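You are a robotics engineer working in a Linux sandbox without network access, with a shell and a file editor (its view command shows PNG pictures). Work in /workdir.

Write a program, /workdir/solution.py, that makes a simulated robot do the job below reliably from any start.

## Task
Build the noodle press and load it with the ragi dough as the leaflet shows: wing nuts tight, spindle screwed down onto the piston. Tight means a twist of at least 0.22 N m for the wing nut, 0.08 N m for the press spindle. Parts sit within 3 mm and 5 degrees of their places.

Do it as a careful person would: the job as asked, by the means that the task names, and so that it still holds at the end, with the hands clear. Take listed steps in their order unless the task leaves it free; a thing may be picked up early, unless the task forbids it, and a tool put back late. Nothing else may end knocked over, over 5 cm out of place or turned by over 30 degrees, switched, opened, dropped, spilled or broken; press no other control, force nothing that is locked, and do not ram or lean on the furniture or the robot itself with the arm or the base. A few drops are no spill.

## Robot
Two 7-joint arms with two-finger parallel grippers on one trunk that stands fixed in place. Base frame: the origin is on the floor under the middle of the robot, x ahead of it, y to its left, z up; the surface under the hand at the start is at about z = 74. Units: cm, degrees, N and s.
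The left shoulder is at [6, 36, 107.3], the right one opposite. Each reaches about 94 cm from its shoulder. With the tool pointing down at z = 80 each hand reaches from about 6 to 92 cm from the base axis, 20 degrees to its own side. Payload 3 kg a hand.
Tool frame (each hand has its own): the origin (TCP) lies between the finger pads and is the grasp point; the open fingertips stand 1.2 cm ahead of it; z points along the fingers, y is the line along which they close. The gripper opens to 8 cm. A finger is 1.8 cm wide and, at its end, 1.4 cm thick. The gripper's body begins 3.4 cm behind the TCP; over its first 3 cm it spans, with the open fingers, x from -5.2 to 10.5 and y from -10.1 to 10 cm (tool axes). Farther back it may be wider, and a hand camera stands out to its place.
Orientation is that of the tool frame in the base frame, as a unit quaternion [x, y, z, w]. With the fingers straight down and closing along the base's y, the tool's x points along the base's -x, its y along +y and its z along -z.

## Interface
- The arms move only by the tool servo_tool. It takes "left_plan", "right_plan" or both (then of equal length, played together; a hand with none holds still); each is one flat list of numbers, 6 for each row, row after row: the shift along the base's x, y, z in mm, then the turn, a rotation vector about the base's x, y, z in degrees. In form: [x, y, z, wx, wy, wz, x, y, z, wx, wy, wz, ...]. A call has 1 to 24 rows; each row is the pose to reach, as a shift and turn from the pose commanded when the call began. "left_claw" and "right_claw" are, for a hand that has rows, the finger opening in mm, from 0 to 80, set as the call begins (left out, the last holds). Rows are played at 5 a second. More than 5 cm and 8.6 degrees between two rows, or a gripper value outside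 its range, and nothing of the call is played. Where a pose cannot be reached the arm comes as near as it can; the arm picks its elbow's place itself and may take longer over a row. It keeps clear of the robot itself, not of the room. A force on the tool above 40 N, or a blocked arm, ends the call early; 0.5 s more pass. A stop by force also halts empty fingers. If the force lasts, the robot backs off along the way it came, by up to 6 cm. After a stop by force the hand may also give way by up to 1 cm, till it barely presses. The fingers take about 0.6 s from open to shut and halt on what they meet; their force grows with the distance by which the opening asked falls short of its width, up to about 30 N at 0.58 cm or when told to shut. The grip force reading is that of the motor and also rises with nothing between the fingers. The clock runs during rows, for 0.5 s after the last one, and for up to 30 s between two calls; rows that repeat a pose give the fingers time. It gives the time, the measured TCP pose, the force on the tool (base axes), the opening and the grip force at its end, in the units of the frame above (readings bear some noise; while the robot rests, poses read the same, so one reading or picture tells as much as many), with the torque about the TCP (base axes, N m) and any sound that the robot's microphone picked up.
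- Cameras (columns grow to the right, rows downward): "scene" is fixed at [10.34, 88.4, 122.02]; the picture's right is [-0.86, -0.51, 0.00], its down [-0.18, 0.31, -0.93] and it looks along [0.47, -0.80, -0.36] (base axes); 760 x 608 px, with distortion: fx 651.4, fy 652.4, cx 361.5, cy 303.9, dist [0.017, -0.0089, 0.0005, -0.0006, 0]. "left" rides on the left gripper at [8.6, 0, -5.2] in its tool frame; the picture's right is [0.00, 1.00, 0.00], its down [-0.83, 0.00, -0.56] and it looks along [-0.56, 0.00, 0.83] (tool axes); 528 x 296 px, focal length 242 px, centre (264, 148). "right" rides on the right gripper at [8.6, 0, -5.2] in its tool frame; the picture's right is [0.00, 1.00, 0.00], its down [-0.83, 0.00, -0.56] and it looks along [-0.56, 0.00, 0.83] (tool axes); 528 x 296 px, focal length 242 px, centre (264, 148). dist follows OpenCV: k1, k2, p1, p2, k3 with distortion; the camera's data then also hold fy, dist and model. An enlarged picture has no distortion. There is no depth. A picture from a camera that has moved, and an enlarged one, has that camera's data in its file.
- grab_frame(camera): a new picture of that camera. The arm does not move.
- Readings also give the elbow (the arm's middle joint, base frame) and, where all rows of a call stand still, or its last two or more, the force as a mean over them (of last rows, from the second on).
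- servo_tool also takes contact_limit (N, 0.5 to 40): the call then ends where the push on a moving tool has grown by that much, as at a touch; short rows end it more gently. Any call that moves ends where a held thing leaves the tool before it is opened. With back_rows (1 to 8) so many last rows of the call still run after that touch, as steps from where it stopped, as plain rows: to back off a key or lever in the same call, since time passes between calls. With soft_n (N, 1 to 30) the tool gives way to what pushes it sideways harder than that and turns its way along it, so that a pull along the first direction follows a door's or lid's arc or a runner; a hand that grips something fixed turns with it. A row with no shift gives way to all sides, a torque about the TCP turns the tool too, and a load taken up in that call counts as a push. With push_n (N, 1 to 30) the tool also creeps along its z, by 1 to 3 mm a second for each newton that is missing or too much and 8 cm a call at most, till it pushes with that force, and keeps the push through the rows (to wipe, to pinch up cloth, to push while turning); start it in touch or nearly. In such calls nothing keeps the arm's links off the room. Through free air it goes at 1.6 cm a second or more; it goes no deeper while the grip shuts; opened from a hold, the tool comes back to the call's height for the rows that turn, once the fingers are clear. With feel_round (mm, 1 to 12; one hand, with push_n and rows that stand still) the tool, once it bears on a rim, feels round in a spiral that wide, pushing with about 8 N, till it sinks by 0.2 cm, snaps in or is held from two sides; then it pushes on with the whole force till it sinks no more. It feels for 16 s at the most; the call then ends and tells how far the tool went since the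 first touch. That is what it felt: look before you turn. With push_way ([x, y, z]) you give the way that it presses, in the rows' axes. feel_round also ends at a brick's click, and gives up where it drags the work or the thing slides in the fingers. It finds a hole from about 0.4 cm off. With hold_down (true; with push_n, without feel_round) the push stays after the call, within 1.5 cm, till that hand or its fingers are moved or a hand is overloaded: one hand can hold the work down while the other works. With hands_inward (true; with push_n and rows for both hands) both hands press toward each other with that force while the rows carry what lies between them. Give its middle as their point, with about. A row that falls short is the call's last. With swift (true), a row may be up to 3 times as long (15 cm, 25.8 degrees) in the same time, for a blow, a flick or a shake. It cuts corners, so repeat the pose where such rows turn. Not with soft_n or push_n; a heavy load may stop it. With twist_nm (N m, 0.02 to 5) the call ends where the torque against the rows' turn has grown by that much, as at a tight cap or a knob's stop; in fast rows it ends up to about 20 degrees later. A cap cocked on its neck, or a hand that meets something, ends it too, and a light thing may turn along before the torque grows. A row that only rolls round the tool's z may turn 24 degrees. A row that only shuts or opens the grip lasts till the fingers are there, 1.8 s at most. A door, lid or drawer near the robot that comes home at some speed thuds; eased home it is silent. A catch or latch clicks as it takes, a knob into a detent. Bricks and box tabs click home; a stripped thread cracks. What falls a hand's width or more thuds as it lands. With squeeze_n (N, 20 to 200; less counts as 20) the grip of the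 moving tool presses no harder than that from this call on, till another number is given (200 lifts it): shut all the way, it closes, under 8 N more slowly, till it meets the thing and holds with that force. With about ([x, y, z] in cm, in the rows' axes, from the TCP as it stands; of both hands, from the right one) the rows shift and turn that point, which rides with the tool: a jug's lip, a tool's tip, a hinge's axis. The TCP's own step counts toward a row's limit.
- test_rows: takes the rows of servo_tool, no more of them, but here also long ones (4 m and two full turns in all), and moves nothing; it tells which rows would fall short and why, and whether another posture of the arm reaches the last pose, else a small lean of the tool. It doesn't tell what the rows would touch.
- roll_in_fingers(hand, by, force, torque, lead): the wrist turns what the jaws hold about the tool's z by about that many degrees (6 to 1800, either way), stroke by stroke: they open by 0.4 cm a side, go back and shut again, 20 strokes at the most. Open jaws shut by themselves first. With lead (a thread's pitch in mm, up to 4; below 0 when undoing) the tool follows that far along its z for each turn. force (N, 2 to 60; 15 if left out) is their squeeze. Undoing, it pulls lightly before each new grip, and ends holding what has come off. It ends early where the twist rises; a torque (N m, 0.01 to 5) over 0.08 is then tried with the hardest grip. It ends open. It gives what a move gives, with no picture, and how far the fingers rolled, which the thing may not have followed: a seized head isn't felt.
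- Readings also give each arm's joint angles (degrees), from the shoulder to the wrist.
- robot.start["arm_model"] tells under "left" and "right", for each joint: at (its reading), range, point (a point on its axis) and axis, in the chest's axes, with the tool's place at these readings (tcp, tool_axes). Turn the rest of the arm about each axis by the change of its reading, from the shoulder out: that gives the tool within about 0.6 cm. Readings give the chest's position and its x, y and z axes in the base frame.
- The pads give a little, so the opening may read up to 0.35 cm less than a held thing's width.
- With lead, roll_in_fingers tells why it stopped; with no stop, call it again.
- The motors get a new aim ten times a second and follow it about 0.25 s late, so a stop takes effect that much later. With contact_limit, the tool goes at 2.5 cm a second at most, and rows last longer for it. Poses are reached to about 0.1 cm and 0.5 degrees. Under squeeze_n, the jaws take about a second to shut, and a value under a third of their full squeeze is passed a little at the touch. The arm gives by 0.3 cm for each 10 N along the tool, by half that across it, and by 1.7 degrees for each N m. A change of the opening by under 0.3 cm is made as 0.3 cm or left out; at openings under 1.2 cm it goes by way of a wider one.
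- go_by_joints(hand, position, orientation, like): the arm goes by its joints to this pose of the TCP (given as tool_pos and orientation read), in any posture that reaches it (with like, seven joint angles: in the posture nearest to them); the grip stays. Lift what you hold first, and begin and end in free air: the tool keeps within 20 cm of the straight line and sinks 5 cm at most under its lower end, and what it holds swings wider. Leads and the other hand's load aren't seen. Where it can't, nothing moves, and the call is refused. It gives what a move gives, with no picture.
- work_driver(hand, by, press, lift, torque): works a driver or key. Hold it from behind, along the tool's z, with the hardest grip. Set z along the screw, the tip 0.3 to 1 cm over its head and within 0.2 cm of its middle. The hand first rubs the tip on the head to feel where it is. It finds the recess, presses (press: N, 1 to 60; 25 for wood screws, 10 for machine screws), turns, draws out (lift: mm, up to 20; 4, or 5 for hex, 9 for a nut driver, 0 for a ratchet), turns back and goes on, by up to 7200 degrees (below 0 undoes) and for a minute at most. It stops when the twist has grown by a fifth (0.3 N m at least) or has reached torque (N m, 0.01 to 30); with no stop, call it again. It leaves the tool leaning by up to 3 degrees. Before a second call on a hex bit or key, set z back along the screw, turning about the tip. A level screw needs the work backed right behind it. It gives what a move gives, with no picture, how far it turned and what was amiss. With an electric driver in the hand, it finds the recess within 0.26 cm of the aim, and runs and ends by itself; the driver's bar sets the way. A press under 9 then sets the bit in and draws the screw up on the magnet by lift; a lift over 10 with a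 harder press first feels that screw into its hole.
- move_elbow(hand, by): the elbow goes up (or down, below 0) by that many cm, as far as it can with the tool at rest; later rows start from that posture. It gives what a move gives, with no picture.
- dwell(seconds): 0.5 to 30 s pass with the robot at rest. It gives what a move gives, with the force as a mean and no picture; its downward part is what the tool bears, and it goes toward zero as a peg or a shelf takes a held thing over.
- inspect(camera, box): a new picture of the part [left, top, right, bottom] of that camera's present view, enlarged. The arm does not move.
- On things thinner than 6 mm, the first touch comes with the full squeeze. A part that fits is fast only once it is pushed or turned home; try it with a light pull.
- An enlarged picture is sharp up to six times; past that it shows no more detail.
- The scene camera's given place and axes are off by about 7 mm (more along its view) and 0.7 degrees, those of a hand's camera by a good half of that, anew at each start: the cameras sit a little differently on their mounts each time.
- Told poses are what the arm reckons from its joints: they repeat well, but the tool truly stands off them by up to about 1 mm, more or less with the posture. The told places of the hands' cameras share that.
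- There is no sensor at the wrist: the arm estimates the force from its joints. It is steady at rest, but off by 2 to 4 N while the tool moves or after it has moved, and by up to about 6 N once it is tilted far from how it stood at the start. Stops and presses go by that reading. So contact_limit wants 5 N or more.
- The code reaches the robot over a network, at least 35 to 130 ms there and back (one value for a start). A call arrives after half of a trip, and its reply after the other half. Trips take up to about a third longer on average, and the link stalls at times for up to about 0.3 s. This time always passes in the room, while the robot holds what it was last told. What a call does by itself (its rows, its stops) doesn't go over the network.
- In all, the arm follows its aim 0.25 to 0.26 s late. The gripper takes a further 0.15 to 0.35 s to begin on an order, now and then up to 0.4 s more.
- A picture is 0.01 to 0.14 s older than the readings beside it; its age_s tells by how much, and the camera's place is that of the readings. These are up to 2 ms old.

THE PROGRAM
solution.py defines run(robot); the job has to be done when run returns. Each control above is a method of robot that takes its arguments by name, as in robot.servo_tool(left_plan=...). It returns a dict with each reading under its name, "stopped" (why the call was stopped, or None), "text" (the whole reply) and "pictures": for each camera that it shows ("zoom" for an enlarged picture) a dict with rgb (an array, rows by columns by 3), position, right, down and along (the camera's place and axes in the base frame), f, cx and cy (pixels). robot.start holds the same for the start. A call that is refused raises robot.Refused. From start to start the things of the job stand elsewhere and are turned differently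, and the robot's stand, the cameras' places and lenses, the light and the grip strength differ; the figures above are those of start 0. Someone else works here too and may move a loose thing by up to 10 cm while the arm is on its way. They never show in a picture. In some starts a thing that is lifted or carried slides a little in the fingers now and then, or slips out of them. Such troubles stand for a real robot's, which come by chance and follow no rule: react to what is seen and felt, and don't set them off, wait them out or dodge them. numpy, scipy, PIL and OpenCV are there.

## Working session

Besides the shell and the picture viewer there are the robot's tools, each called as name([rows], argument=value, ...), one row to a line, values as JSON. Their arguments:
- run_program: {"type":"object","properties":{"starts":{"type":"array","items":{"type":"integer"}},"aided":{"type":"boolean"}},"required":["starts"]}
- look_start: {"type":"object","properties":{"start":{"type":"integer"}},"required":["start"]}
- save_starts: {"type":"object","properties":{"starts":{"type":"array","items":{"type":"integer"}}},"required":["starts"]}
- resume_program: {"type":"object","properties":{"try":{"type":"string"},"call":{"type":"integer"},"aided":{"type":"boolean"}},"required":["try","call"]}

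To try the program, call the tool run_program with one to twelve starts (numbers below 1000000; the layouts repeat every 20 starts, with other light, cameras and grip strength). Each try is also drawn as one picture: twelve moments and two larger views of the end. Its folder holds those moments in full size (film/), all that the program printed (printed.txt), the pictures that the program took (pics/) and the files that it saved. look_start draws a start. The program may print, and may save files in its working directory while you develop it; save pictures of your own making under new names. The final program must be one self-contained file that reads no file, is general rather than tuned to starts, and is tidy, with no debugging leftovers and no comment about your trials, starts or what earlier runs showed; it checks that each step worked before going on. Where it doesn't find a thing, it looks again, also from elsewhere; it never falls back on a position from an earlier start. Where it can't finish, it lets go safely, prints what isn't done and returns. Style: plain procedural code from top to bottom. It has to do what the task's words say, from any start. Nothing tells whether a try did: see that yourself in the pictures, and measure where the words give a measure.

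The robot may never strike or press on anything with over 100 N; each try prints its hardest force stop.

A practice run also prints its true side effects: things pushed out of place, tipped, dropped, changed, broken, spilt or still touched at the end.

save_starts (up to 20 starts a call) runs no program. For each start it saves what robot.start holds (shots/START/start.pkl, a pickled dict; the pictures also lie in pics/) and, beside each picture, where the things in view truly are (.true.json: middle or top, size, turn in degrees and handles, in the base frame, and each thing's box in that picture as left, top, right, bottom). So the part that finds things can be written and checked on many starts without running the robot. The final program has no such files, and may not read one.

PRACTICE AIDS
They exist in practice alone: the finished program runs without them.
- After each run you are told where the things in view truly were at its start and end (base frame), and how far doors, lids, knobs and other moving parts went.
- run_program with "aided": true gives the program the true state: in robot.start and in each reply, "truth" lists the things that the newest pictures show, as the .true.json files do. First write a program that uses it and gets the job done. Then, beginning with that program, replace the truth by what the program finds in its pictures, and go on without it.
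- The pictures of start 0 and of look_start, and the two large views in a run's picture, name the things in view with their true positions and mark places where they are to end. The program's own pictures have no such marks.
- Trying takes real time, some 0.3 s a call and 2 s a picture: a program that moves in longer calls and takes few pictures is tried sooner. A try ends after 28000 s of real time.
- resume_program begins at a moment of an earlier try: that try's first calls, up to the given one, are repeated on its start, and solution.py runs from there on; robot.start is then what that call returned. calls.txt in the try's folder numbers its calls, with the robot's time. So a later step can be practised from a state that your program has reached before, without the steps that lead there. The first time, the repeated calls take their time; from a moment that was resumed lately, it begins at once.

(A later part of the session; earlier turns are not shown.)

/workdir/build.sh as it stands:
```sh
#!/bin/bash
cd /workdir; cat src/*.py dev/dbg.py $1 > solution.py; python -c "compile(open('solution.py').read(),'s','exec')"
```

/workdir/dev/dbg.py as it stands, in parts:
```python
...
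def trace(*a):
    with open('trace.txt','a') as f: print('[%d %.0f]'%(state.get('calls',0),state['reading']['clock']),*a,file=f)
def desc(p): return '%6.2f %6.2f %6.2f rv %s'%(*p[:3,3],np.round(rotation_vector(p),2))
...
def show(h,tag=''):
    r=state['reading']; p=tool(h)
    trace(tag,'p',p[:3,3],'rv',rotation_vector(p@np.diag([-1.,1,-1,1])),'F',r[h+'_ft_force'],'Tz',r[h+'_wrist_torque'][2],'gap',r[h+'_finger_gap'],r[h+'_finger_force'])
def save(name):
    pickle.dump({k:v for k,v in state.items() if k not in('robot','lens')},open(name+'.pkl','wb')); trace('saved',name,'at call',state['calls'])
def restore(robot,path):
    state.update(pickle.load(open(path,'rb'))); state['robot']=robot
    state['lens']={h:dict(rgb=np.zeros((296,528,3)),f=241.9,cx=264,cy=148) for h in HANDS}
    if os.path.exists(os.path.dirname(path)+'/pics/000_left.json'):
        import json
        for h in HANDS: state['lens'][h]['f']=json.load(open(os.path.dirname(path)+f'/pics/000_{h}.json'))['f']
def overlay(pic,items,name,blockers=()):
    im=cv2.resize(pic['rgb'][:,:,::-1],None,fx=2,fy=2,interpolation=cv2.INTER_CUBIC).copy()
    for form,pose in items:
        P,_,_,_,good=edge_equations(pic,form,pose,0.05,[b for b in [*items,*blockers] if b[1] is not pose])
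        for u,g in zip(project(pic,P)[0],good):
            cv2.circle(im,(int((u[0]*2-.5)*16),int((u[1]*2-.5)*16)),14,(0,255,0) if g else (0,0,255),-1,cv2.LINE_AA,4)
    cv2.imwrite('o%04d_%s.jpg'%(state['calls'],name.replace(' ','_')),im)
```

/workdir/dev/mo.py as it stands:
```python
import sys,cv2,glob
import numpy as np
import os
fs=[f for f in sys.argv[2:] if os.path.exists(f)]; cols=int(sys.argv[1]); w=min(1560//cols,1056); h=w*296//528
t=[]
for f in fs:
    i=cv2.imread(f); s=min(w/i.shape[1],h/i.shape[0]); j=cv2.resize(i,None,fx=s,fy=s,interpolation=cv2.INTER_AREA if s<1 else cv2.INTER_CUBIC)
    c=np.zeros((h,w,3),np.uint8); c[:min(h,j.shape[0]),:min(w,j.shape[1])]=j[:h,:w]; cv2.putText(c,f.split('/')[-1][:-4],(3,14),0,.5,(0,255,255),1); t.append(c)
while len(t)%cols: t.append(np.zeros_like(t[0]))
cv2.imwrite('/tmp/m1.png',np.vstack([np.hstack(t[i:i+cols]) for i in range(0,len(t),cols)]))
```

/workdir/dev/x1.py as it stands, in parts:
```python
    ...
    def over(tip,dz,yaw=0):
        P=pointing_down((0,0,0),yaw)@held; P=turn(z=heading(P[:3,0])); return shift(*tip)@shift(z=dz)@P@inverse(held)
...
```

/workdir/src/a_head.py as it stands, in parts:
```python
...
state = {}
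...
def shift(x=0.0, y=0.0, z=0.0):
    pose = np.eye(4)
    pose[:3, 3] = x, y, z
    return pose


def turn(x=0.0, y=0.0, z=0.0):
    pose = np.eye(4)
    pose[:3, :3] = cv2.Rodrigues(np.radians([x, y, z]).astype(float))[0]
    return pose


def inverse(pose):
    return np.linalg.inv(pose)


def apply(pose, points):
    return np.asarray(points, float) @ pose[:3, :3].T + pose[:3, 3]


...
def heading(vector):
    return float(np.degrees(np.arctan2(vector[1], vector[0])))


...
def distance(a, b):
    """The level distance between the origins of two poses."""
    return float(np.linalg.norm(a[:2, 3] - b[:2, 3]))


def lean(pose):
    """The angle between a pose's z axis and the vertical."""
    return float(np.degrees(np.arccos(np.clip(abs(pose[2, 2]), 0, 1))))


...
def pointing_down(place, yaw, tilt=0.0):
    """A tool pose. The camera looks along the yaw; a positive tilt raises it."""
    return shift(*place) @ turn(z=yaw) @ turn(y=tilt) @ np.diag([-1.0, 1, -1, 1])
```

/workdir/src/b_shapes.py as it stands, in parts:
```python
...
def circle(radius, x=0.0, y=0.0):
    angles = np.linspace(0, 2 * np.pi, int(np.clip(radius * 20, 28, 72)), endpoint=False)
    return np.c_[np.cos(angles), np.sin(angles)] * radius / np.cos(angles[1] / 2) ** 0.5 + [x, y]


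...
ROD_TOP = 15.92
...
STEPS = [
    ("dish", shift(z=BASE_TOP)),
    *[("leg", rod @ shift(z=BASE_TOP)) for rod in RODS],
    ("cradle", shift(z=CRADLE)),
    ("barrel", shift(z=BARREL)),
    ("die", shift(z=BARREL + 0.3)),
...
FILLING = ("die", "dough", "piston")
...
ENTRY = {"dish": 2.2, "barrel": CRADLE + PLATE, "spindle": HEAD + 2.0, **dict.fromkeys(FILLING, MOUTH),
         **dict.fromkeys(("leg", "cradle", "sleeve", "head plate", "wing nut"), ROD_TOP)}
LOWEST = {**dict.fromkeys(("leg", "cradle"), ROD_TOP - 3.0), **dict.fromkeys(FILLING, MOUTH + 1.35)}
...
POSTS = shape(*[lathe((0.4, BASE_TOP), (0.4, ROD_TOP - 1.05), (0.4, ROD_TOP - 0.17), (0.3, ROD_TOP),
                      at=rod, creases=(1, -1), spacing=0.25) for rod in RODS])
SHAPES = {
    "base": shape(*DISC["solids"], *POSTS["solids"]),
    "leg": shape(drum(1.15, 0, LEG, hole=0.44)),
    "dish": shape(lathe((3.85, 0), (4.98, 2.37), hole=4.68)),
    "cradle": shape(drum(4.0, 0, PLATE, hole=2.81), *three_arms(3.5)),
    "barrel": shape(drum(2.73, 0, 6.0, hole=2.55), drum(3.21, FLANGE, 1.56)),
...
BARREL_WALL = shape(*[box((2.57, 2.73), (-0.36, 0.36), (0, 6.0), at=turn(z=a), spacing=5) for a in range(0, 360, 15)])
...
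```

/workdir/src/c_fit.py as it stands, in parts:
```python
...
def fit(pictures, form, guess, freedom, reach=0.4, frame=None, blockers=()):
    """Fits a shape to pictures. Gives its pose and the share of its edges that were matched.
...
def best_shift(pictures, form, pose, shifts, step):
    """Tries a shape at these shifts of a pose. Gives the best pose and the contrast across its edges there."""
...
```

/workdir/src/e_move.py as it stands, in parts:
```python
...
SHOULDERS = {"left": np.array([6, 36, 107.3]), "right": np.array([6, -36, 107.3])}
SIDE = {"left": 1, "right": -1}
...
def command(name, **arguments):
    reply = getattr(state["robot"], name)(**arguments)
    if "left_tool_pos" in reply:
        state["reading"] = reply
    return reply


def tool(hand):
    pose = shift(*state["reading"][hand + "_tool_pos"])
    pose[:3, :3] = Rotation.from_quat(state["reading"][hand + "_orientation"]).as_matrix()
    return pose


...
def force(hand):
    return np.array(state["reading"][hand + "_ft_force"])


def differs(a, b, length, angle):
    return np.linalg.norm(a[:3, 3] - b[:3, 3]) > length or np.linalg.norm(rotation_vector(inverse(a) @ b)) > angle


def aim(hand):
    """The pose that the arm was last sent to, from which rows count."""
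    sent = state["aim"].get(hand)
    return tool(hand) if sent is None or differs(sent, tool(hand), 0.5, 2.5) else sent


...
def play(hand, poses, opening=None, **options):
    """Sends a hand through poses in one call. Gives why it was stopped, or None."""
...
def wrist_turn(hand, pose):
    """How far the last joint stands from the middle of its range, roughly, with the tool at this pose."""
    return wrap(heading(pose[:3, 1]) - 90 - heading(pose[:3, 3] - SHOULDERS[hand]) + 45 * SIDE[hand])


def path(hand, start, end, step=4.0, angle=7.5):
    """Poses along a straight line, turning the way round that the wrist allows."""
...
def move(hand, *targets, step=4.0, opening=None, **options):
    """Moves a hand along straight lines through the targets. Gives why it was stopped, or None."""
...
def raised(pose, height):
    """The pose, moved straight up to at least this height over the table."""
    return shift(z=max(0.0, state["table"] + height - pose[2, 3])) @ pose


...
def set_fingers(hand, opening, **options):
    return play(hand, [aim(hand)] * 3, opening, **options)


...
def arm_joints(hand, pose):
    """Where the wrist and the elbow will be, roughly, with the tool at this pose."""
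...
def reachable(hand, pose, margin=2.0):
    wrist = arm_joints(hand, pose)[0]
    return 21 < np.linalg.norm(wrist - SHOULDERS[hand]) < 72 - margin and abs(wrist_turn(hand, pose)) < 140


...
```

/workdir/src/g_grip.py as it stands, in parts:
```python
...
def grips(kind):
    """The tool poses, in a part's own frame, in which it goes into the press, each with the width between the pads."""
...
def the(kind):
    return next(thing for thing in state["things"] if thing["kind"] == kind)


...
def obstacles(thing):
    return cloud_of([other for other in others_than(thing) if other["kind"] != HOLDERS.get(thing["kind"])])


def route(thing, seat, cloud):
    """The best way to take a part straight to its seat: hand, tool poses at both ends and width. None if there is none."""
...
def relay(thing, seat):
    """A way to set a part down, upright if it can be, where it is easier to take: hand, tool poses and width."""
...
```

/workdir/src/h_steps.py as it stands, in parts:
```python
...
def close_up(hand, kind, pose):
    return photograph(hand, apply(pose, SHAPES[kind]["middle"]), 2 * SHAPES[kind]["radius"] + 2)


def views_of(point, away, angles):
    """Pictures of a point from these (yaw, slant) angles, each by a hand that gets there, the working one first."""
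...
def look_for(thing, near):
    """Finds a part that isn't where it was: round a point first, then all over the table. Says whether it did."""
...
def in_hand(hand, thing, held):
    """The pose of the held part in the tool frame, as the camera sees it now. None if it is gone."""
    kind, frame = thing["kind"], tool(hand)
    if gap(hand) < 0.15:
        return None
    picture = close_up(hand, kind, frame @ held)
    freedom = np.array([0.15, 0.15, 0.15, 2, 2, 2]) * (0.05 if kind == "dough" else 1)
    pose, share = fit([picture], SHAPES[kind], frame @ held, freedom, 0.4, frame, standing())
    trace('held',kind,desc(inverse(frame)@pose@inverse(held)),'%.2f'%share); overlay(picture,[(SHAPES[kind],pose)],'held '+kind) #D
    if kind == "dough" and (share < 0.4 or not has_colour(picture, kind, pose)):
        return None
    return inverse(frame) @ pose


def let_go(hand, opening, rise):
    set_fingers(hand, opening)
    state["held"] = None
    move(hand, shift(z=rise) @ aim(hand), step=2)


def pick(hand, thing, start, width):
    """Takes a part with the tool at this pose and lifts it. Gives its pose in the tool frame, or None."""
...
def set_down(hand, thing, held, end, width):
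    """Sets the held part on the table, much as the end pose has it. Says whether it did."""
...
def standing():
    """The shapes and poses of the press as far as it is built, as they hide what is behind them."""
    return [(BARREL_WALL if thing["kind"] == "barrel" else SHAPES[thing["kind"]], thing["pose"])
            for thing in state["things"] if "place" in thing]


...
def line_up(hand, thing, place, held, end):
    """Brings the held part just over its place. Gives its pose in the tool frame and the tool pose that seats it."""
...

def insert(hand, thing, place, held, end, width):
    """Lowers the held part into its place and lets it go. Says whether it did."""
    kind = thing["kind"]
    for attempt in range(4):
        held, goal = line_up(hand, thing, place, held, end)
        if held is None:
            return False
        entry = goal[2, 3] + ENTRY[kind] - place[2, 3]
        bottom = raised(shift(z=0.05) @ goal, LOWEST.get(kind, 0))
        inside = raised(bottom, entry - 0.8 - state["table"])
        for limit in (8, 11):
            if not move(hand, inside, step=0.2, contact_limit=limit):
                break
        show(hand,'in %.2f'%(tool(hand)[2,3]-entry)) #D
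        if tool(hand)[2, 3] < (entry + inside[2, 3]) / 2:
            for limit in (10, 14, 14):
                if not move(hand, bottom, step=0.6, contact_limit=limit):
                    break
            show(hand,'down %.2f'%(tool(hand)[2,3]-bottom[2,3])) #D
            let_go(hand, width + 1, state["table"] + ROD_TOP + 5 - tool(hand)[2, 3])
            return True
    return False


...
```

View /tmp/m1.png

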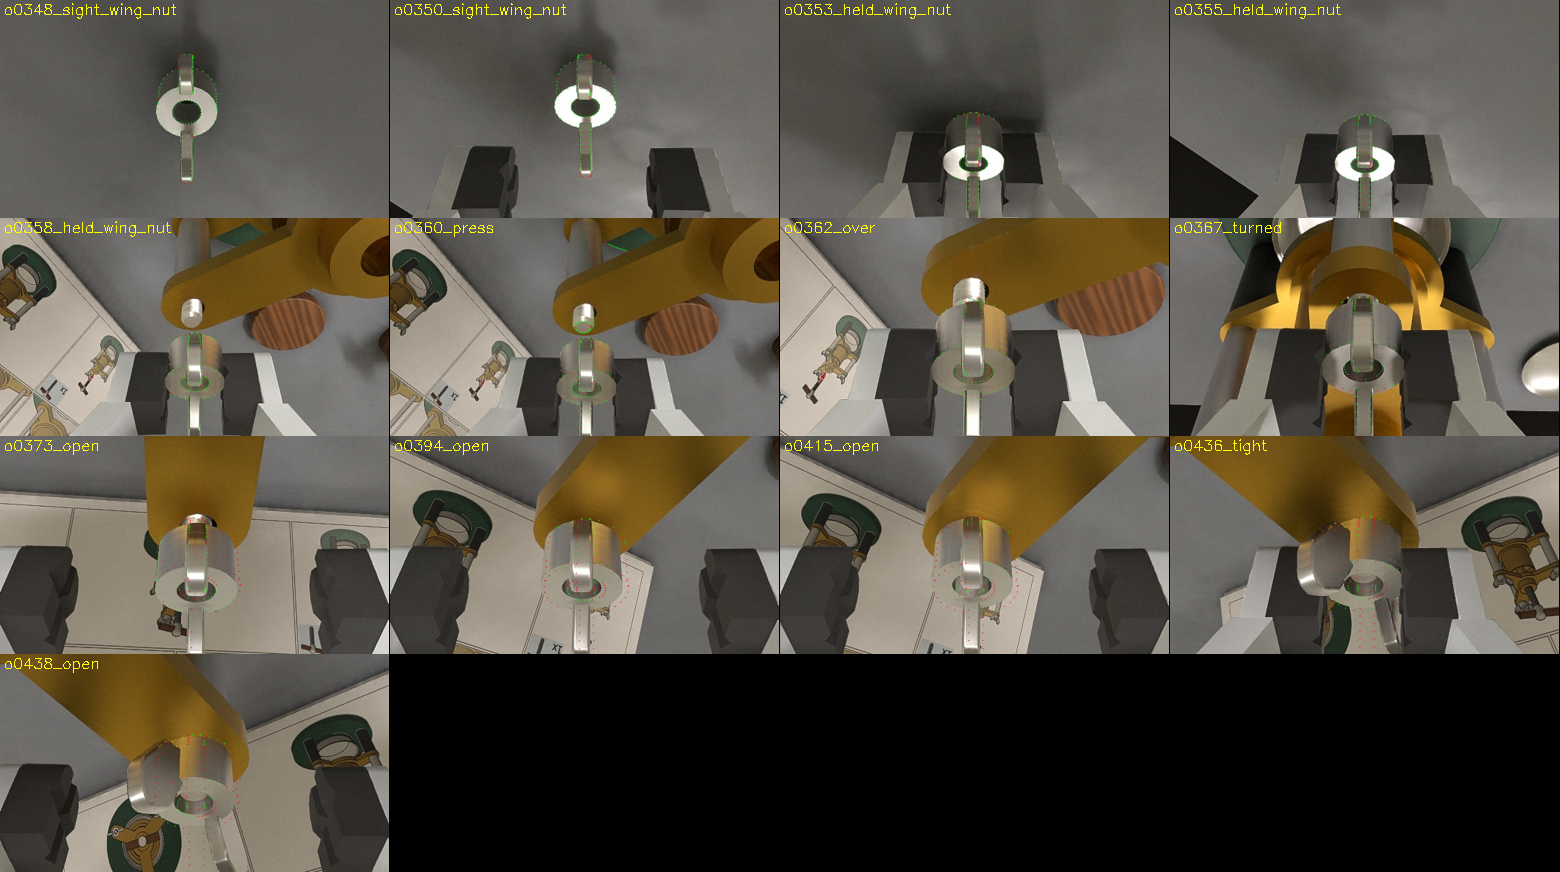

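```bash
cd /workdir && cat > dev/sub.py <<'E'
def sub(f,a,b,n=1):
    f='/workdir/src/'+f
    s=open(f).read(); assert s.count(a)>=1,(f,a); open(f,'w').write(s.replace(a,b) if n==0 else s.replace(a,b,n))
def cut(f,a,b,new):
    f='/workdir/src/'+f
    s=open(f).read(); i=s.index(a); j=s.index(b,i+1) if b else len(s); open(f,'w').write(s[:i]+new+s[j:])
E
python - <<'E'
import sys; sys.path.insert(0,'dev')
from sub import *
cut('h_steps.py','def insert(',None,'''def lower(hand, target, step, limits):
    """Lowers the tool to a pose, trying again more firmly after a stop. Says whether it came within 0.3 cm."""
    for limit in limits:
        if not move(hand, target, step=step, contact_limit=limit):
            break
    return tool(hand)[2, 3] < target[2, 3] + 0.3


def wiggle(hand, goal):
    """Bears lightly on what stopped the held part and feels round the goal's axis for the way down."""
    level = tool(hand)[2, 3]
    centre = shift(z=level - 0.25 - goal[2, 3]) @ goal
    for radius in (0.06, 0.12, 0.2):
        play(hand, [shift(*point) @ centre for point in circle(radius)[::2]] + [centre])
        show(hand,'wiggle %.2f %.2f'%(radius,tool(hand)[2,3]-level)) #D
        if tool(hand)[2, 3] < level - 0.17:
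            break


def insert(hand, thing, place, held, end, width):
    """Lowers the held part into its place and lets it go. Says whether it did."""
    kind = thing["kind"]
    for _ in range(3):
        held, goal = line_up(hand, thing, place, held, end)
        if held is None:
            return False
        entry = goal[2, 3] + ENTRY[kind] - place[2, 3]
        bottom = raised(shift(z=0.05) @ goal, LOWEST.get(kind, 0))
        inside = raised(bottom, entry - 1.6 - state["table"])
        for _ in range(3):
            if lower(hand, inside, 0.2, (8, 11)) and lower(hand, bottom, 0.6, (10, 14)):
                show(hand,'down %.2f'%(tool(hand)[2,3]-bottom[2,3])) #D
                let_go(hand, width + 1, state["table"] + ROD_TOP + 5 - tool(hand)[2, 3])
                return True
            show(hand,'stuck %.2f'%(tool(hand)[2,3]-entry)) #D
            wiggle(hand, goal)
    return False


# ---------------------------------------------------------------- screwing parts in

# For threaded parts: the pitch, the twist to reach in N m, and how wide and how high the fingers
# go to get past the handle.
THREADS = {"wing nut": (0.125, 0.45, 5.4, 0.0), "spindle": (0.4, 0.3, 3.8, 2.2)}


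def twist(hand):
    return state["reading"][hand + "_wrist_torque"][2]


def roll(hand, angle, sink, step, **options):
    """Turns the tool clockwise about its own axis while it sinks. Gives why it was stopped, or None."""
    start, count = aim(hand), int(np.ceil(abs(angle) / step))
    poses = [shift(z=-sink * t) @ start @ turn(z=angle * t) for t in np.arange(1, count + 1) / count]
    return play(hand, poses, **options)


def start_thread(hand, thing, place, held):
    """Turns the held part onto its thread until it holds against a light pull. Says whether it did."""
    kind, grip = thing["kind"], grips(thing["kind"])[0][0]
    place = place @ turn(z=120 - wrist_turn(hand, the("base")["pose"] @ place @ grip))
    for _ in range(4):
        held, goal = line_up(hand, thing, place, held, the("base")["pose"] @ place @ grip)
        if held is None:
            return False
        entry = shift(z=ENTRY[kind] - place[2, 3]) @ goal
        lower(hand, shift(z=-0.4) @ entry, 0.1, (6, 8))
        show(hand,'touch %.2f'%(tool(hand)[2,3]-entry[2,3])) #D
        move(hand, shift(z=tool(hand)[2, 3] - 0.06 - goal[2, 3]) @ goal)
        for _ in range(2):
            roll(hand, 120, THREADS[kind][0] / 3, 8, twist_nm=0.6)
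            show(hand,'turned %.2f'%(tool(hand)[2,3]-entry[2,3])) #D
        turned, level = aim(hand), tool(hand)[2, 3]
        move(hand, shift(z=level + 0.4 - turned[2, 3]) @ turned, step=0.1)
        show(hand,'pull %.2f'%(tool(hand)[2,3]-level)) #D
        if tool(hand)[2, 3] < level + 0.27 and force(hand)[2] < -3:
            move(hand, turned)
            return True
    return False


def grip_anew(hand, kind, axis):
    """Lets go, turns back by half a turn and grips again. Gives the twist that the open hand reads."""
    opening, lift = THREADS[kind][2:]
    set_fingers(hand, opening)
    play(hand, [pointing_down((*axis, aim(hand)[2, 3] + lift), heading(aim(hand)[:3, 1]) - 90)])
    roll(hand, -180, 0, 22.5)
    play(hand, [shift(z=-lift) @ aim(hand)] * 2)
    idle = twist(hand)
    set_fingers(hand, 0)
    return idle


def tighten(hand, wanted):
    """Turns on in small steps until the twist reads this much twice over. Says whether it did."""
    while wrist_turn(hand, aim(hand)) > -120:
        roll(hand, 4, 0, 4)
        first_reading = twist(hand)
        command("dwell", seconds=0.5)
        trace('tighten',first_reading,twist(hand),'wanted %.2f yaw %.0f'%(wanted,wrist_turn(hand,aim(hand)))) #D
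        if min(first_reading, twist(hand)) > wanted:
            return True
    return False


def screw_in(hand, thing, place, held):
    """Screws the held part down until it is tight and lets it go. Says whether it did."""
    kind = thing["kind"]
    pitch, wanted, opening, _ = THREADS[kind]
    if not start_thread(hand, thing, place, held):
        return False
    lowest = (the("base")["pose"] @ place @ grips(kind)[0][0])[2, 3] - 0.1
    axis, idle, tight = tool(hand)[:2, 3], 0.0, False
    for _ in range(int(3 * (ENTRY[kind] - place[2, 3]) / pitch) + 4):
        if wrist_turn(hand, aim(hand)) < -60:
            idle = grip_anew(hand, kind, axis)
        before, angle, left = tool(hand)[:2, 3], wrist_turn(hand, aim(hand)) + 90, aim(hand)[2, 3] - lowest
        stopped = roll(hand, angle, min(pitch * angle / 360, left), 15 if left > 2 * pitch else 9, twist_nm=wanted + 0.1)
        show(hand,'stroke left %.2f/%.2f j7 %.0f'%(aim(hand)[2,3]-lowest,tool(hand)[2,3]-lowest,state['reading'][hand+'_joint angles'][6])) #D
        axis = (before + tool(hand)[:2, 3]) / 2
        tight = bool(stopped) and tighten(hand, idle + wanted)
        if tight:
            break
    let_go(hand, opening, 5)
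    return tight


# ---------------------------------------------------------------- the job

def seated(hand, thing, place):
    """Whether the part is seen to sit in its place."""
    kind, seat = thing["kind"], the("base")["pose"] @ place
    middle = apply(seat, SHAPES[kind]["middle"])
    around = [(POSTS, the("base")["pose"]), *(item for item in standing()[1:] if item[0] is BARREL_WALL or kind not in FILLING)]
    for picture in chain([close_up(hand, kind, seat)], views_of(middle, 26, ((0, 3), (50, 25), (-50, 25)))):
        if kind in THREADS:
            seat = max((best_shift([picture], SHAPES[kind], seat @ turn(z=yaw), np.zeros((1, 3)), 0.15)
                        for yaw in range(0, 180, 3)), key=share_of)[0]
        pose, share = fit([picture], SHAPES[kind], seat, [0.15, 0.15, 0.1, 1, 1, 1], 0.35, blockers=around)
        trace('seated',kind,desc(inverse(seat)@pose),'%.2f'%share); overlay(picture,[(SHAPES[kind],pose)],'seated '+kind,around) #D
        if share > 0.6 and not differs(pose, seat, 0.45, 4):
            return True
    return False


def next_move(kind, seat):
    """The loose part of this kind to take next, the way to take it, and whether that way ends at the seat."""
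    loose = [thing for thing in state["things"] if thing["kind"] == kind and "place" not in thing]
    loose.sort(key=lambda thing: -distance(thing["pose"], seat))
    for thing in loose:
        way = route(thing, seat, obstacles(thing)) if lean(thing["pose"]) < 30 else None
        if way:
            return thing, way, True
    for thing in loose:
        way = relay(thing, seat)
        if way:
            return thing, way, False
    return None, None, False


def install(kind, place):
    """Gets one part of this kind into its place in the press. Says whether it did."""
    for _ in range(10):
        thing, way, direct = next_move(kind, the("base")["pose"] @ place)
        if thing is None:
            return False
        hand, start, end, width = way
        held = pick(hand, thing, start, width)
        if held is not None and not direct and set_down(hand, thing, held, end, width):
            continue
        if held is not None and direct:
            done = screw_in(hand, thing, place, held) if kind in THREADS else insert(hand, thing, place, held, end, width)
            if done and seated(hand, thing, place):
                thing.update(pose=the("base")["pose"] @ place, place=place)
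                return True
        if state["held"] or not look_for(thing, thing["pose"][:3, 3]):
            return False
    return False
''')
sub('h_steps.py','''freedom = np.array([0.15, 0.15, 0.15, 2, 2, 2])''','''freedom = np.array([0.02, 0.1, 0.3, 2, 2, 2])''')
sub('e_move.py','''    return 21 < np.linalg.norm(wrist - SHOULDERS[hand]) < 72 - margin and abs(wrist_turn(hand, pose)) < 140''',
'''    inward = -SIDE[hand] * heading(pose[:3, 3] - SHOULDERS[hand])
    return 21 < np.linalg.norm(wrist - SHOULDERS[hand]) < 72 - margin and abs(wrist_turn(hand, pose)) < 140 and inward < 61''')
E
cat > dev/x10.py <<'E'
def run(robot):
    restore(robot,'/workdir/runs/017_start4/nut.pkl')
    the('spindle')['pose']=shift(z=0.8)@the('spindle')['pose']
    for i in (13,14,15):
        trace('=====',i)
        if not install(*STEPS[i]): trace('FAILED'); return
        save('s%02d'%i)
    kind,place=STEPS[16]
    thing,(hand,start,end,width),direct=next_move(kind,the('base')['pose']@place)
    held=pick(hand,thing,start,width)
    trace(start_thread(hand,thing,place,held)); state['x']=hand; save('spin')
    overlay(close_up(hand,kind,tool(hand)@held),[(SHAPES[kind],tool(hand)@held)],'started')
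E
./build.sh dev/x10.py
```

```text
(no output)
```

resume_program(try="017_start4", call=346)

```text
start 4: the program ran to its end; ended at 1136 s after 369 calls; force stops 0; side effects: press spindle is still touched; picture: runs/023_start4/film.png
truly, at the start (base frame, cm): press base middle [48.0, 25.0, 82.0], turned -90.0 degrees; steel noodle dish middle [31.1, 40.6, 75.2], turned 25.0 degrees; barrel cradle middle [54.7, 43.6, 75.8], turned -84.0 degrees; head plate middle [58.4, 61.8, 75.0], turned -173.0 degrees; press barrel middle [58.3, -0.7, 77.0], turned -36.0 degrees; noodle die middle [29.7, -4.9, 74.6], turned -76.0 degrees; ragi dough middle [31.7, 6.5, 75.9], turned -91.0 degrees; brass piston middle [32.2, 24.2, 75.6], turned 50.0 degrees; black press leg middle [51.3, -17.0, 76.7], turned -45.0 degrees; steel press sleeve middle [48.3, 3.3, 77.1], turned -16.0 degrees; black press leg middle [43.2, -2.1, 76.7], turned 57.0 degrees; steel press sleeve middle [40.5, 8.4, 77.1], turned -57.0 degrees; black press leg middle [55.9, -12.5, 76.7], turned -178.0 degrees; steel press sleeve middle [37.3, -16.4, 77.1], turned 48.0 degrees; wing nut middle [52.1, 10.9, 74.9], turned -21.0 degrees; wing nut middle [49.1, -4.7, 74.9], turned -67.0 degrees
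truly, at the end (base frame, cm): press base middle [47.9, 24.9, 82.0], turned -90.0 degrees; steel noodle dish middle [47.9, 24.7, 77.0], turned -6.0 degrees; barrel cradle middle [47.0, 26.2, 81.7], turned 30.0 degrees; head plate middle [47.0, 23.4, 89.3], turned 150.0 degrees; press barrel middle [47.8, 24.8, 83.9], turned -4.0 degrees; brass piston middle [47.9, 24.7, 86.1], turned 65.0 degrees; black press leg middle [54.7, 24.9, 78.5], turned 29.0 degrees; steel press sleeve middle [44.4, 30.7, 85.2], turned -1.0 degrees; black press leg middle [44.5, 19.0, 78.5], turned -86.0 degrees; steel press sleeve middle [44.5, 19.0, 85.2], turned -24.0 degrees; black press leg middle [44.5, 30.7, 78.5], turned -145.0 degrees; steel press sleeve middle [54.7, 24.9, 85.2], turned 91.0 degrees; wing nut middle [44.5, 18.9, 90.1], turned 162.0 degrees; wing nut middle [44.4, 30.7, 90.2], turned -166.0 degrees; wing nut middle [54.7, 24.9, 90.2], turned -101.0 degrees; press spindle middle [47.8, 24.8, 93.8], turned 0.0 degrees
```

```bash
cd /workdir && grep -v "stroke left" runs/023_start4/trace.txt | cut -c1-150; grep "stroke left" runs/023_start4/trace.txt | cut -c1-150 | sed -n '1,14p'; python dev/mo.py 4 runs/023_start4/o*seated*.jpg runs/023_start4/o*spindle*.jpg $(ls runs/023_start4/o*press*.jpg | tail -1) runs/023_start4/o*started*
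```

```text
[346 493] ===== 13
[348 498] sight wing nut   0.10  -0.20   0.09 rv [ 0.01 -0.02 -0.69] 0.90
[350 499] sight wing nut  -0.13   0.00   0.14 rv [ 0.01 -0.03  0.75] 0.87
[352 503] gripped p [34.67 -9.1  75.56] rv [   0.28    0.14 -120.  ] F [0.8, 0.2, 1.1] Tz 0.11 gap 1.65 36.4
[353 503] held wing nut   0.01  -0.04  -0.02 rv [-0.44 -1.46  0.64] 0.88
[355 504] held wing nut   0.01  -0.03   0.03 rv [ 0.71 -0.59 -0.34] 0.94
[358 512] held wing nut   0.00   0.02   0.01 rv [ 0.05 -1.76  0.28] 0.45
[360 512] press   0.02  -0.02  -0.01 rv [-0.    0.02 -0.05] 0.84
[361 513] err [-0.1  -0.02  0.43] [-0.33 -0.16 -0.29]
[362 515] STOP stopped in row 6 (left hand): the force on the tool changed by as much as was asked; the commanded p
[363 516] STOP stopped in row 5 (left hand): the force on the tool changed by as much as was asked; the commanded p
[363 516] touch 0.19 p [54.65 24.96 91.77] rv [-2.17  4.1  62.03] F [0.4, 0.7, 2.1] Tz 0.06 gap 1.62 37.1
[365 521] turned 0.10 p [54.8  25.11 91.68] rv [ -3.83   0.36 -57.78] F [6.7, 3.2, -0.2] Tz 0.03 gap 1.62 37.1
[366 524] turned 0.06 p [54.81 25.1  91.64] rv [  -2.84   -4.98 -177.61] F [8.2, 3.3, -0.6] Tz -0.07 gap 1.62 37.0
[367 526] pull 0.04 p [54.76 25.02 91.68] rv [  -2.85   -4.98 -177.73] F [11.6, 0.3, -11.7] Tz -0.11 gap 1.62 36.9
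[440 660] STOP stopped in row 12 (left hand): the torque grew by the amount asked; the commanded pose is now the me
[442 662] tighten 0.43 0.34 wanted 0.51 yaw -73
[444 664] tighten 0.79 0.49 wanted 0.51 yaw -77
[446 666] tighten 0.9 0.57 wanted 0.51 yaw -81
[449 669] seated wing nut  -0.04  -0.10   0.11 rv [ 0.12  0.42 -0.33] 0.81
[449 669] saved s13 at call 449
[449 669] ===== 14
[449 669] relay wing nut left cost -0.40 tip 80 spot [33.23 -9.04] good 0.17
[452 680] sight wing nut  -0.09   0.03   0.02 rv [0.03 0.15 0.7 ] 0.96
[454 682] sight wing nut   0.01   0.06   0.11 rv [0.34 0.3  0.28] 0.93
[456 685] gripped p [48.6  -4.89 75.63] rv [  3.84 -23.13  24.3 ] F [0.4, -0.5, 2.0] Tz 0.27 gap 4.03 36.9
[457 685] held wing nut   0.00  -0.01  -0.06 rv [ 0.22 -0.01  0.04] 0.94
[459 686] held wing nut   0.00   0.00   0.01 rv [ 0.02  0.22 -0.22] 0.89
[462 693] held wing nut  -0.00  -0.02   0.03 rv [-0.14  6.34 -0.  ] 0.45
[464 697] STOP stopped in row 8 (left hand): the force on the tool changed by as much as was asked; the commanded p
[464 697] put -0.09 p [33.44 -9.69 75.86] rv [ 33.64  42.52 -70.45] F [2.2, -0.8, 4.5] Tz 0.07 gap 4.03 37.0
[468 704] sight wing nut   0.11  -0.11   0.13 rv [ 0.01  0.03 -0.28] 0.93
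[470 705] sight wing nut   0.12   0.01   0.11 rv [0.01 0.02 0.47] 0.87
[472 709] gripped p [33.23 -9.15 75.52] rv [-0.11  0.   13.55] F [1.5, 0.2, 0.0] Tz 0.2 gap 1.65 36.6
[473 709] held wing nut   0.01  -0.00  -0.01 rv [-0.05 -0.72 -0.03] 0.84
[475 710] held wing nut   0.00  -0.04  -0.02 rv [-0.53 -0.13  0.48] 0.90
[477 715] held wing nut   0.00   0.08   0.01 rv [-0.16 -0.11 -0.2 ] 0.89
[479 715] press  -0.05  -0.13  -0.02 rv [ 0.02  0.01 -0.69] 0.85
[480 716] err [0.02 0.02 0.38] [ 0.31 -0.14  0.67]
[481 718] STOP stopped in row 7 (left hand): the force on the tool changed by as much as was asked; the commanded p
[482 720] STOP stopped in row 4 (left hand): the force on the tool changed by as much as was asked; the commanded p
[482 720] touch -0.11 p [44.55 30.8  91.4 ] rv [-1.1   0.24 68.4 ] F [3.1, 0.4, 1.9] Tz 0.3 gap 1.65 37.4
[484 724] turned -0.17 p [44.54 30.95 91.34] rv [ -1.07  -1.3  -51.44] F [-0.9, 3.6, 2.0] Tz 0.04 gap 1.65 37.1
[485 728] turned -0.18 p [44.65 30.93 91.33] rv [   0.17   -1.55 -171.39] F [3.9, 3.3, 1.1] Tz 0.1 gap 1.65 36.4
[486 730] pull 0.00 p [44.64 30.93 91.33] rv [   0.17   -1.55 -171.73] F [8.6, 3.0, -14.1] Tz 0.1 gap 1.65 36.9
[559 865] STOP stopped in row 8 (left hand): the torque grew by the amount asked; the commanded pose is now the mea
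[561 867] tighten 0.64 0.6 wanted 0.41 yaw 29
[564 870] seated wing nut   0.03  -0.01   0.10 rv [0.1  0.44 1.05] 0.82
[564 870] saved s14 at call 564
[564 870] ===== 15
[564 870] relay wing nut right cost -0.39 tip 80 spot [57.23 -0.04] good 0.16
[568 882] sight wing nut   0.15   0.04   0.05 rv [ 0.08 -1.68  0.16] 0.90
[570 884] sight wing nut  -0.01   0.06   0.13 rv [ 0.53  2.73 -2.29] 0.83
[572 888] gripped p [51.88 10.12 75.59] rv [ 16.73 -19.69  69.65] F [-1.1, -2.7, 1.8] Tz -0.04 gap 4.03 36.8
[573 888] held wing nut   0.00   0.01  -0.04 rv [ 0.64 -0.06 -0.38] 0.93
[575 889] held wing nut   0.00   0.01   0.05 rv [ 0.49  0.35 -0.87] 0.86
[578 896] held wing nut   0.00   0.09   0.09 rv [ 2.65  2.75 -2.05] 0.71
[580 899] STOP stopped in row 8 (right hand): the force on the tool changed by as much as was asked; the commanded 
[580 899]    > the right wrist leant on something, up to 14 N
[580 899] put 0.05 p [57.16  0.59 76.03] rv [-49.26  36.7   97.42] F [0.3, -0.5, -0.4] Tz -0.13 gap 4.03 37.4
[581 900]    > the right wrist leant on something, up to 6 N
[582 902]    > the right wrist leant on something, up to 6 N
[585 908] sight wing nut  -0.05  -0.19   0.10 rv [ 0.01 -0.01 -5.75] 0.87
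[587 910] sight wing nut  -0.13   0.01   0.09 rv [-0.04 -0.02 -0.37] 0.86
[589 913] gripped p [57.32 -0.16 75.53] rv [ 0.   -0.57 16.55] F [-0.2, -2.3, 1.8] Tz -0.05 gap 1.65 36.5
[590 913] held wing nut   0.00  -0.06   0.01 rv [-0.24 -1.63  0.03] 0.83
[592 915] held wing nut   0.00  -0.03   0.02 rv [ 0.02 -0.19 -0.09] 0.82
[595 923] held wing nut   0.00   0.10  -0.02 rv [-1.69  0.44 -0.11] 0.83
[597 923] press   0.17  -0.02  -0.04 rv [-0.01  0.    0.09] 0.86
[598 924] err [-0.06 -0.14  0.36] [-0.54  0.25  0.07]
[599 926] STOP stopped in row 7 (right hand): the force on the tool changed by as much as was asked; the commanded 
[600 928] touch -0.13 p [44.6  19.1  91.41] rv [  -0.15    2.23 -140.  ] F [-2.4, -2.4, 5.5] Tz -0.13 gap 1.65 37.2
[602 932] turned -0.17 p [44.56 18.98 91.37] rv [  2.49  -1.83 100.62] F [-2.0, -1.0, 1.9] Tz -0.09 gap 1.65 36.9
[603 936] turned -0.22 p [44.51 19.07 91.32] rv [  1.5    0.69 -19.7 ] F [-5.6, -3.2, 1.5] Tz 0.01 gap 1.65 37.1
[604 938] pull 0.01 p [44.51 19.07 91.33] rv [  1.38   0.69 -19.58] F [-4.6, -1.5, -7.8] Tz -0.01 gap 1.65 36.6
[677 1078] STOP stopped in row 8 (right hand): the torque grew by the amount asked; the commanded pose is now the me
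[679 1080] tighten 0.02 -0.13 wanted 0.30 yaw 29
[681 1082] tighten 0.45 0.4 wanted 0.30 yaw 25
[684 1085] seated wing nut  -0.00  -0.02  -0.01 rv [ 0.02  0.29 -0.7 ] 0.14
[688 1095] seated wing nut  -0.03   0.06  -0.01 rv [0.14 0.05 0.56] 0.58
[690 1098] seated wing nut   0.02  -0.04   0.01 rv [ 0.17  0.01 -0.23] 0.20
[692 1102] seated wing nut   0.01   0.16   0.04 rv [ 0.19 -0.09  0.18] 0.76
[692 1102] saved s15 at call 692
[695 1110] sight spindle  -0.05   0.03  -0.00 rv [ 0.01 -0.    1.34] 0.87
[697 1111] sight spindle  -0.04  -0.03   0.01 rv [-0.    0.01 -0.04] 0.90
[699 1115] gripped p [41.33 53.22 82.74] rv [  0.26   0.13 101.12] F [0.2, 0.0, 0.8] Tz 0.04 gap 1.91 36.8
[700 1115] held spindle   0.00   0.04   0.06 rv [ 0.71  1.5  -0.06] 0.64
[702 1116] held spindle   0.00   0.03  -0.04 rv [-0.1  -0.17 -0.  ] 0.78
[704 1120] held spindle   0.00  -0.02  -0.16 rv [ 0.08 -2.35 -0.35] 0.83
[706 1120] press  -0.15  -0.21  -0.04 rv [-0.   -0.   -0.02] 0.90
[707 1121] err [-0.05 -0.05  0.39] [0.42 0.02 0.76]
[708 1123] STOP stopped in row 7 (left hand): the force on the tool changed by as much as was asked; the commanded p
[709 1125] STOP stopped in row 5 (left hand): the force on the tool changed by as much as was asked; the commanded p
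[709 1125] touch -0.06 p [47.8  24.79 97.94] rv [ 0.48  1.08 61.34] F [1.2, -0.3, 0.7] Tz 0.15 gap 1.88 36.6
[711 1130] turned -0.24 p [47.81 24.91 97.76] rv [ -0.84   0.48 -58.66] F [-0.2, 1.6, 0.5] Tz 0.05 gap 1.88 36.7
[712 1133] turned -0.39 p [47.9  24.87 97.61] rv [  -2.32   -0.54 -178.61] F [4.6, -0.4, -0.4] Tz 0.09 gap 1.88 37.4
[713 1135] pull 0.01 p [47.9  24.87 97.62] rv [  -2.5    -0.54 -178.61] F [8.9, -0.3, -11.1] Tz 0.11 gap 1.88 36.8
[714 1136] True
[714 1136] saved spin at call 714
[374 538] stroke left 0.98/1.01 j7 -161 p [54.78 24.95 91.6 ] rv [   0.62   -0.   -148.31] F [6.2, -1.3, -0.2] Tz -0.09 gap 1.62 37.4
[380 549] stroke left 0.92/0.96 j7 -161 p [54.86 25.   91.55] rv [   0.46   -0.   -148.2 ] F [7.7, 2.0, 1.3] Tz -0.12 gap 1.62 36.8
[386 560] stroke left 0.86/0.91 j7 -161 p [54.82 24.97 91.5 ] rv [   0.62    0.15 -148.06] F [6.7, -1.0, 0.4] Tz 0.06 gap 1.62 37.2
[392 572] stroke left 0.80/0.80 j7 -162 p [54.82 24.97 91.39] rv [   0.77    0.15 -148.06] F [7.5, 1.7, 1.3] Tz 0.04 gap 1.62 37.9
[398 583] stroke left 0.73/0.80 j7 -162 p [54.85 24.98 91.39] rv [   0.46   -0.   -148.2 ] F [6.7, -0.6, 1.1] Tz -0.02 gap 1.62 37.1
[404 594] stroke left 0.67/0.68 j7 -163 p [54.84 24.98 91.27] rv [   0.77    0.15 -148.31] F [9.5, 1.2, 1.1] Tz -0.04 gap 1.62 36.9
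[410 605] stroke left 0.61/0.65 j7 -163 p [54.82 24.95 91.24] rv [   0.31    0.15 -147.95] F [4.3, -0.7, 0.4] Tz -0.03 gap 1.62 36.6
[416 616] stroke left 0.55/0.61 j7 -163 p [54.77 24.95 91.2 ] rv [   0.46    0.15 -148.31] F [5.2, -0.3, 0.4] Tz 0.02 gap 1.62 37.1
[422 626] stroke left 0.48/0.53 j7 -164 p [54.82 24.97 91.12] rv [   0.77   -0.15 -148.06] F [8.4, 0.5, 0.6] Tz -0.09 gap 1.62 36.9
[428 637] stroke left 0.42/0.48 j7 -164 p [54.8  24.97 91.07] rv [   0.93   -0.   -148.31] F [7.7, -0.1, 1.0] Tz -0.03 gap 1.62 37.2
[434 648] stroke left 0.36/0.40 j7 -165 p [54.83 24.99 90.99] rv [   0.46    0.15 -148.06] F [8.4, -1.3, -0.1] Tz -0.16 gap 1.62 37.3
[440 660] stroke left 0.35/0.35 j7 -146 p [54.73 24.88 90.94] rv [   0.43   -0.   -126.77] F [0.0, -1.1, 2.2] Tz -0.11 gap 1.62 37.7
[493 741] stroke left 0.61/0.61 j7 -155 p [44.55 30.84 91.21] rv [  -0.75   -0.   -141.82] F [-3.8, -6.2, 3.7] Tz 0.04 gap 1.65 37.1
[499 752] stroke left 0.54/0.55 j7 -155 p [44.59 30.85 91.15] rv [  -0.15   -0.15 -141.83] F [0.8, -0.4, 1.0] Tz -0.17 gap 1.65 36.7
```

View /tmp/m1.png

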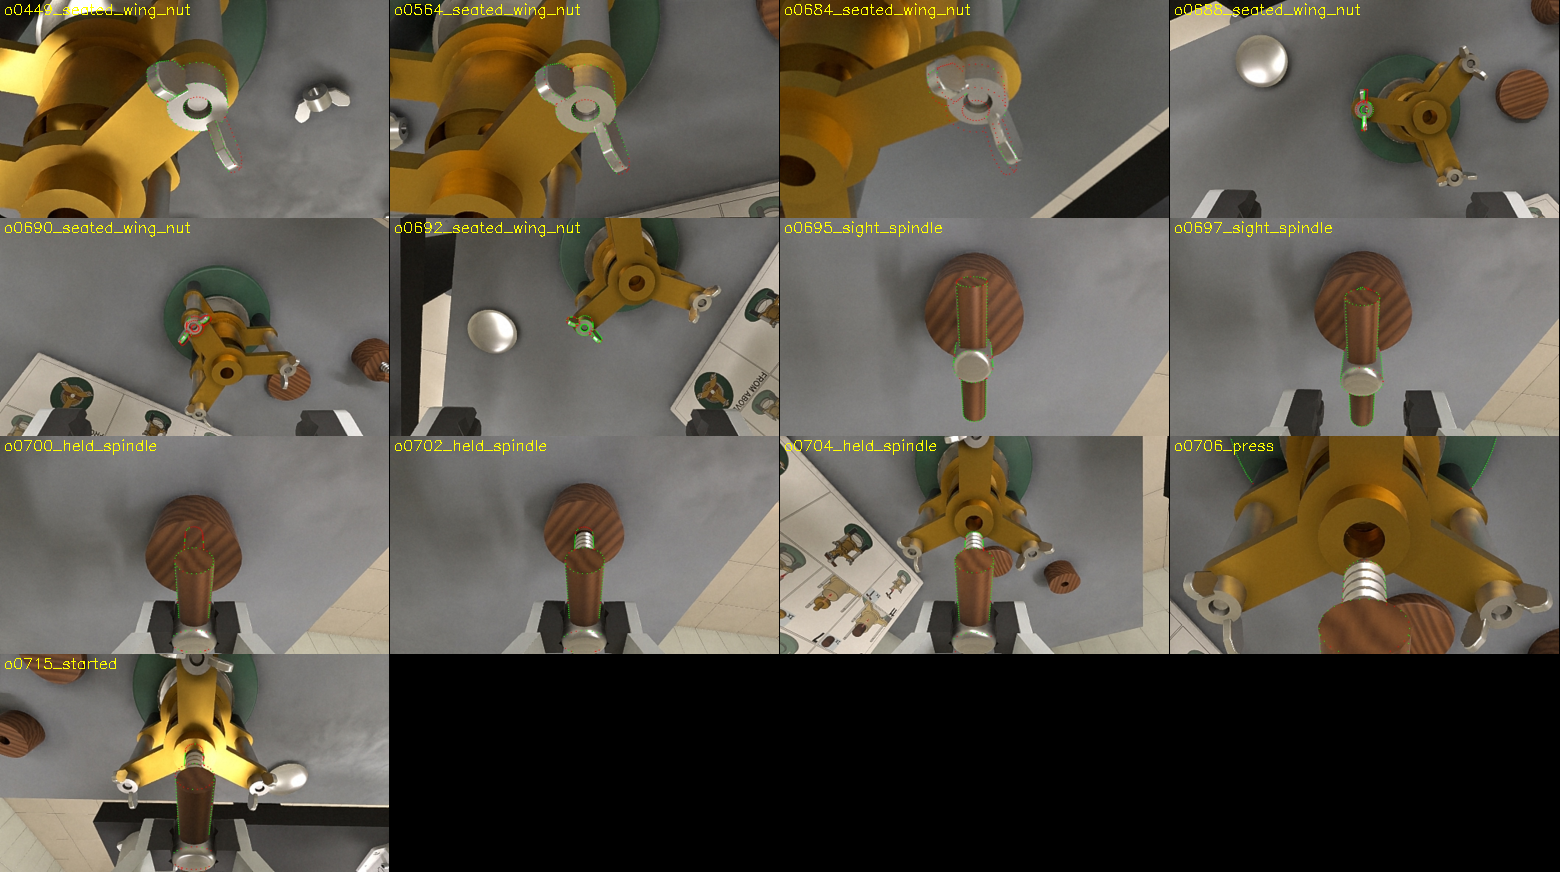

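```bash
cd /workdir/runs/023_start4 && ls film; python ../../dev/mo.py 3 o0355* o0358* o0360* o0459* o0462* o0578* o0575* o0585* o0595*; sed -n '576,583p' calls.txt | cut -c1-200
```

```text
00_492s.png
01_521s.png
02_580s.png
03_611s.png
04_678s.png
05_715s.png
06_796s.png
07_838s.png
08_932s.png
09_984s.png
10_1091s.png
11_1136s.png
576 893.9 s servo_tool
577 895.5 s servo_tool
578 895.5 s inspect
579 896.8 s servo_tool
580 899.0 s servo_tool
581 900.4 s servo_tool
582 901.6 s servo_tool
583 906.6 s servo_tool
```

View /tmp/m1.png

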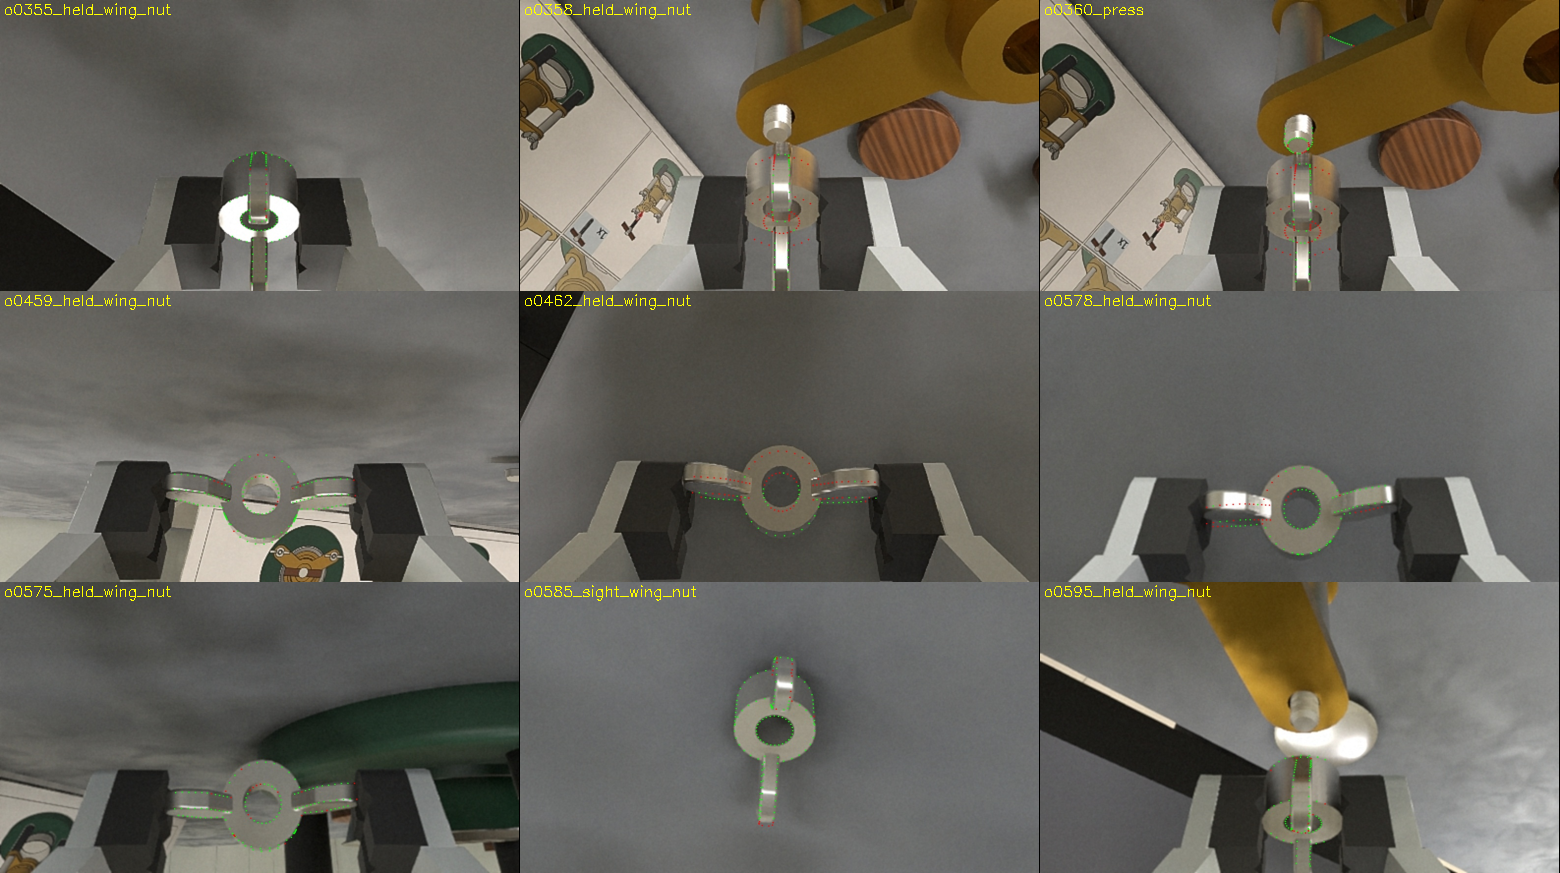

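```bash
cd /workdir && cat > dev/x11.py <<'E'
def run(robot):
    restore(robot,'/workdir/runs/023_start4/s14.pkl')
    r=command('grab_frame',camera='scene'); cv2.imwrite('sc.jpg',r['pictures']['scene']['rgb'][:,:,::-1])
    p=tool('right'); trace(p,r['right_joint angles'],r['right_elbow'],arm_joints('right',p))
    r=command('grab_frame',camera='left'); cv2.imwrite('le.jpg',r['pictures']['left']['rgb'][:,:,::-1])
    move('left',pointing_down((30,30,112),-60,50))
    r=command('grab_frame',camera='left'); cv2.imwrite('le2.jpg',r['pictures']['left']['rgb'][:,:,::-1])
E
./build.sh dev/x11.py
```

```text
(no output)
```

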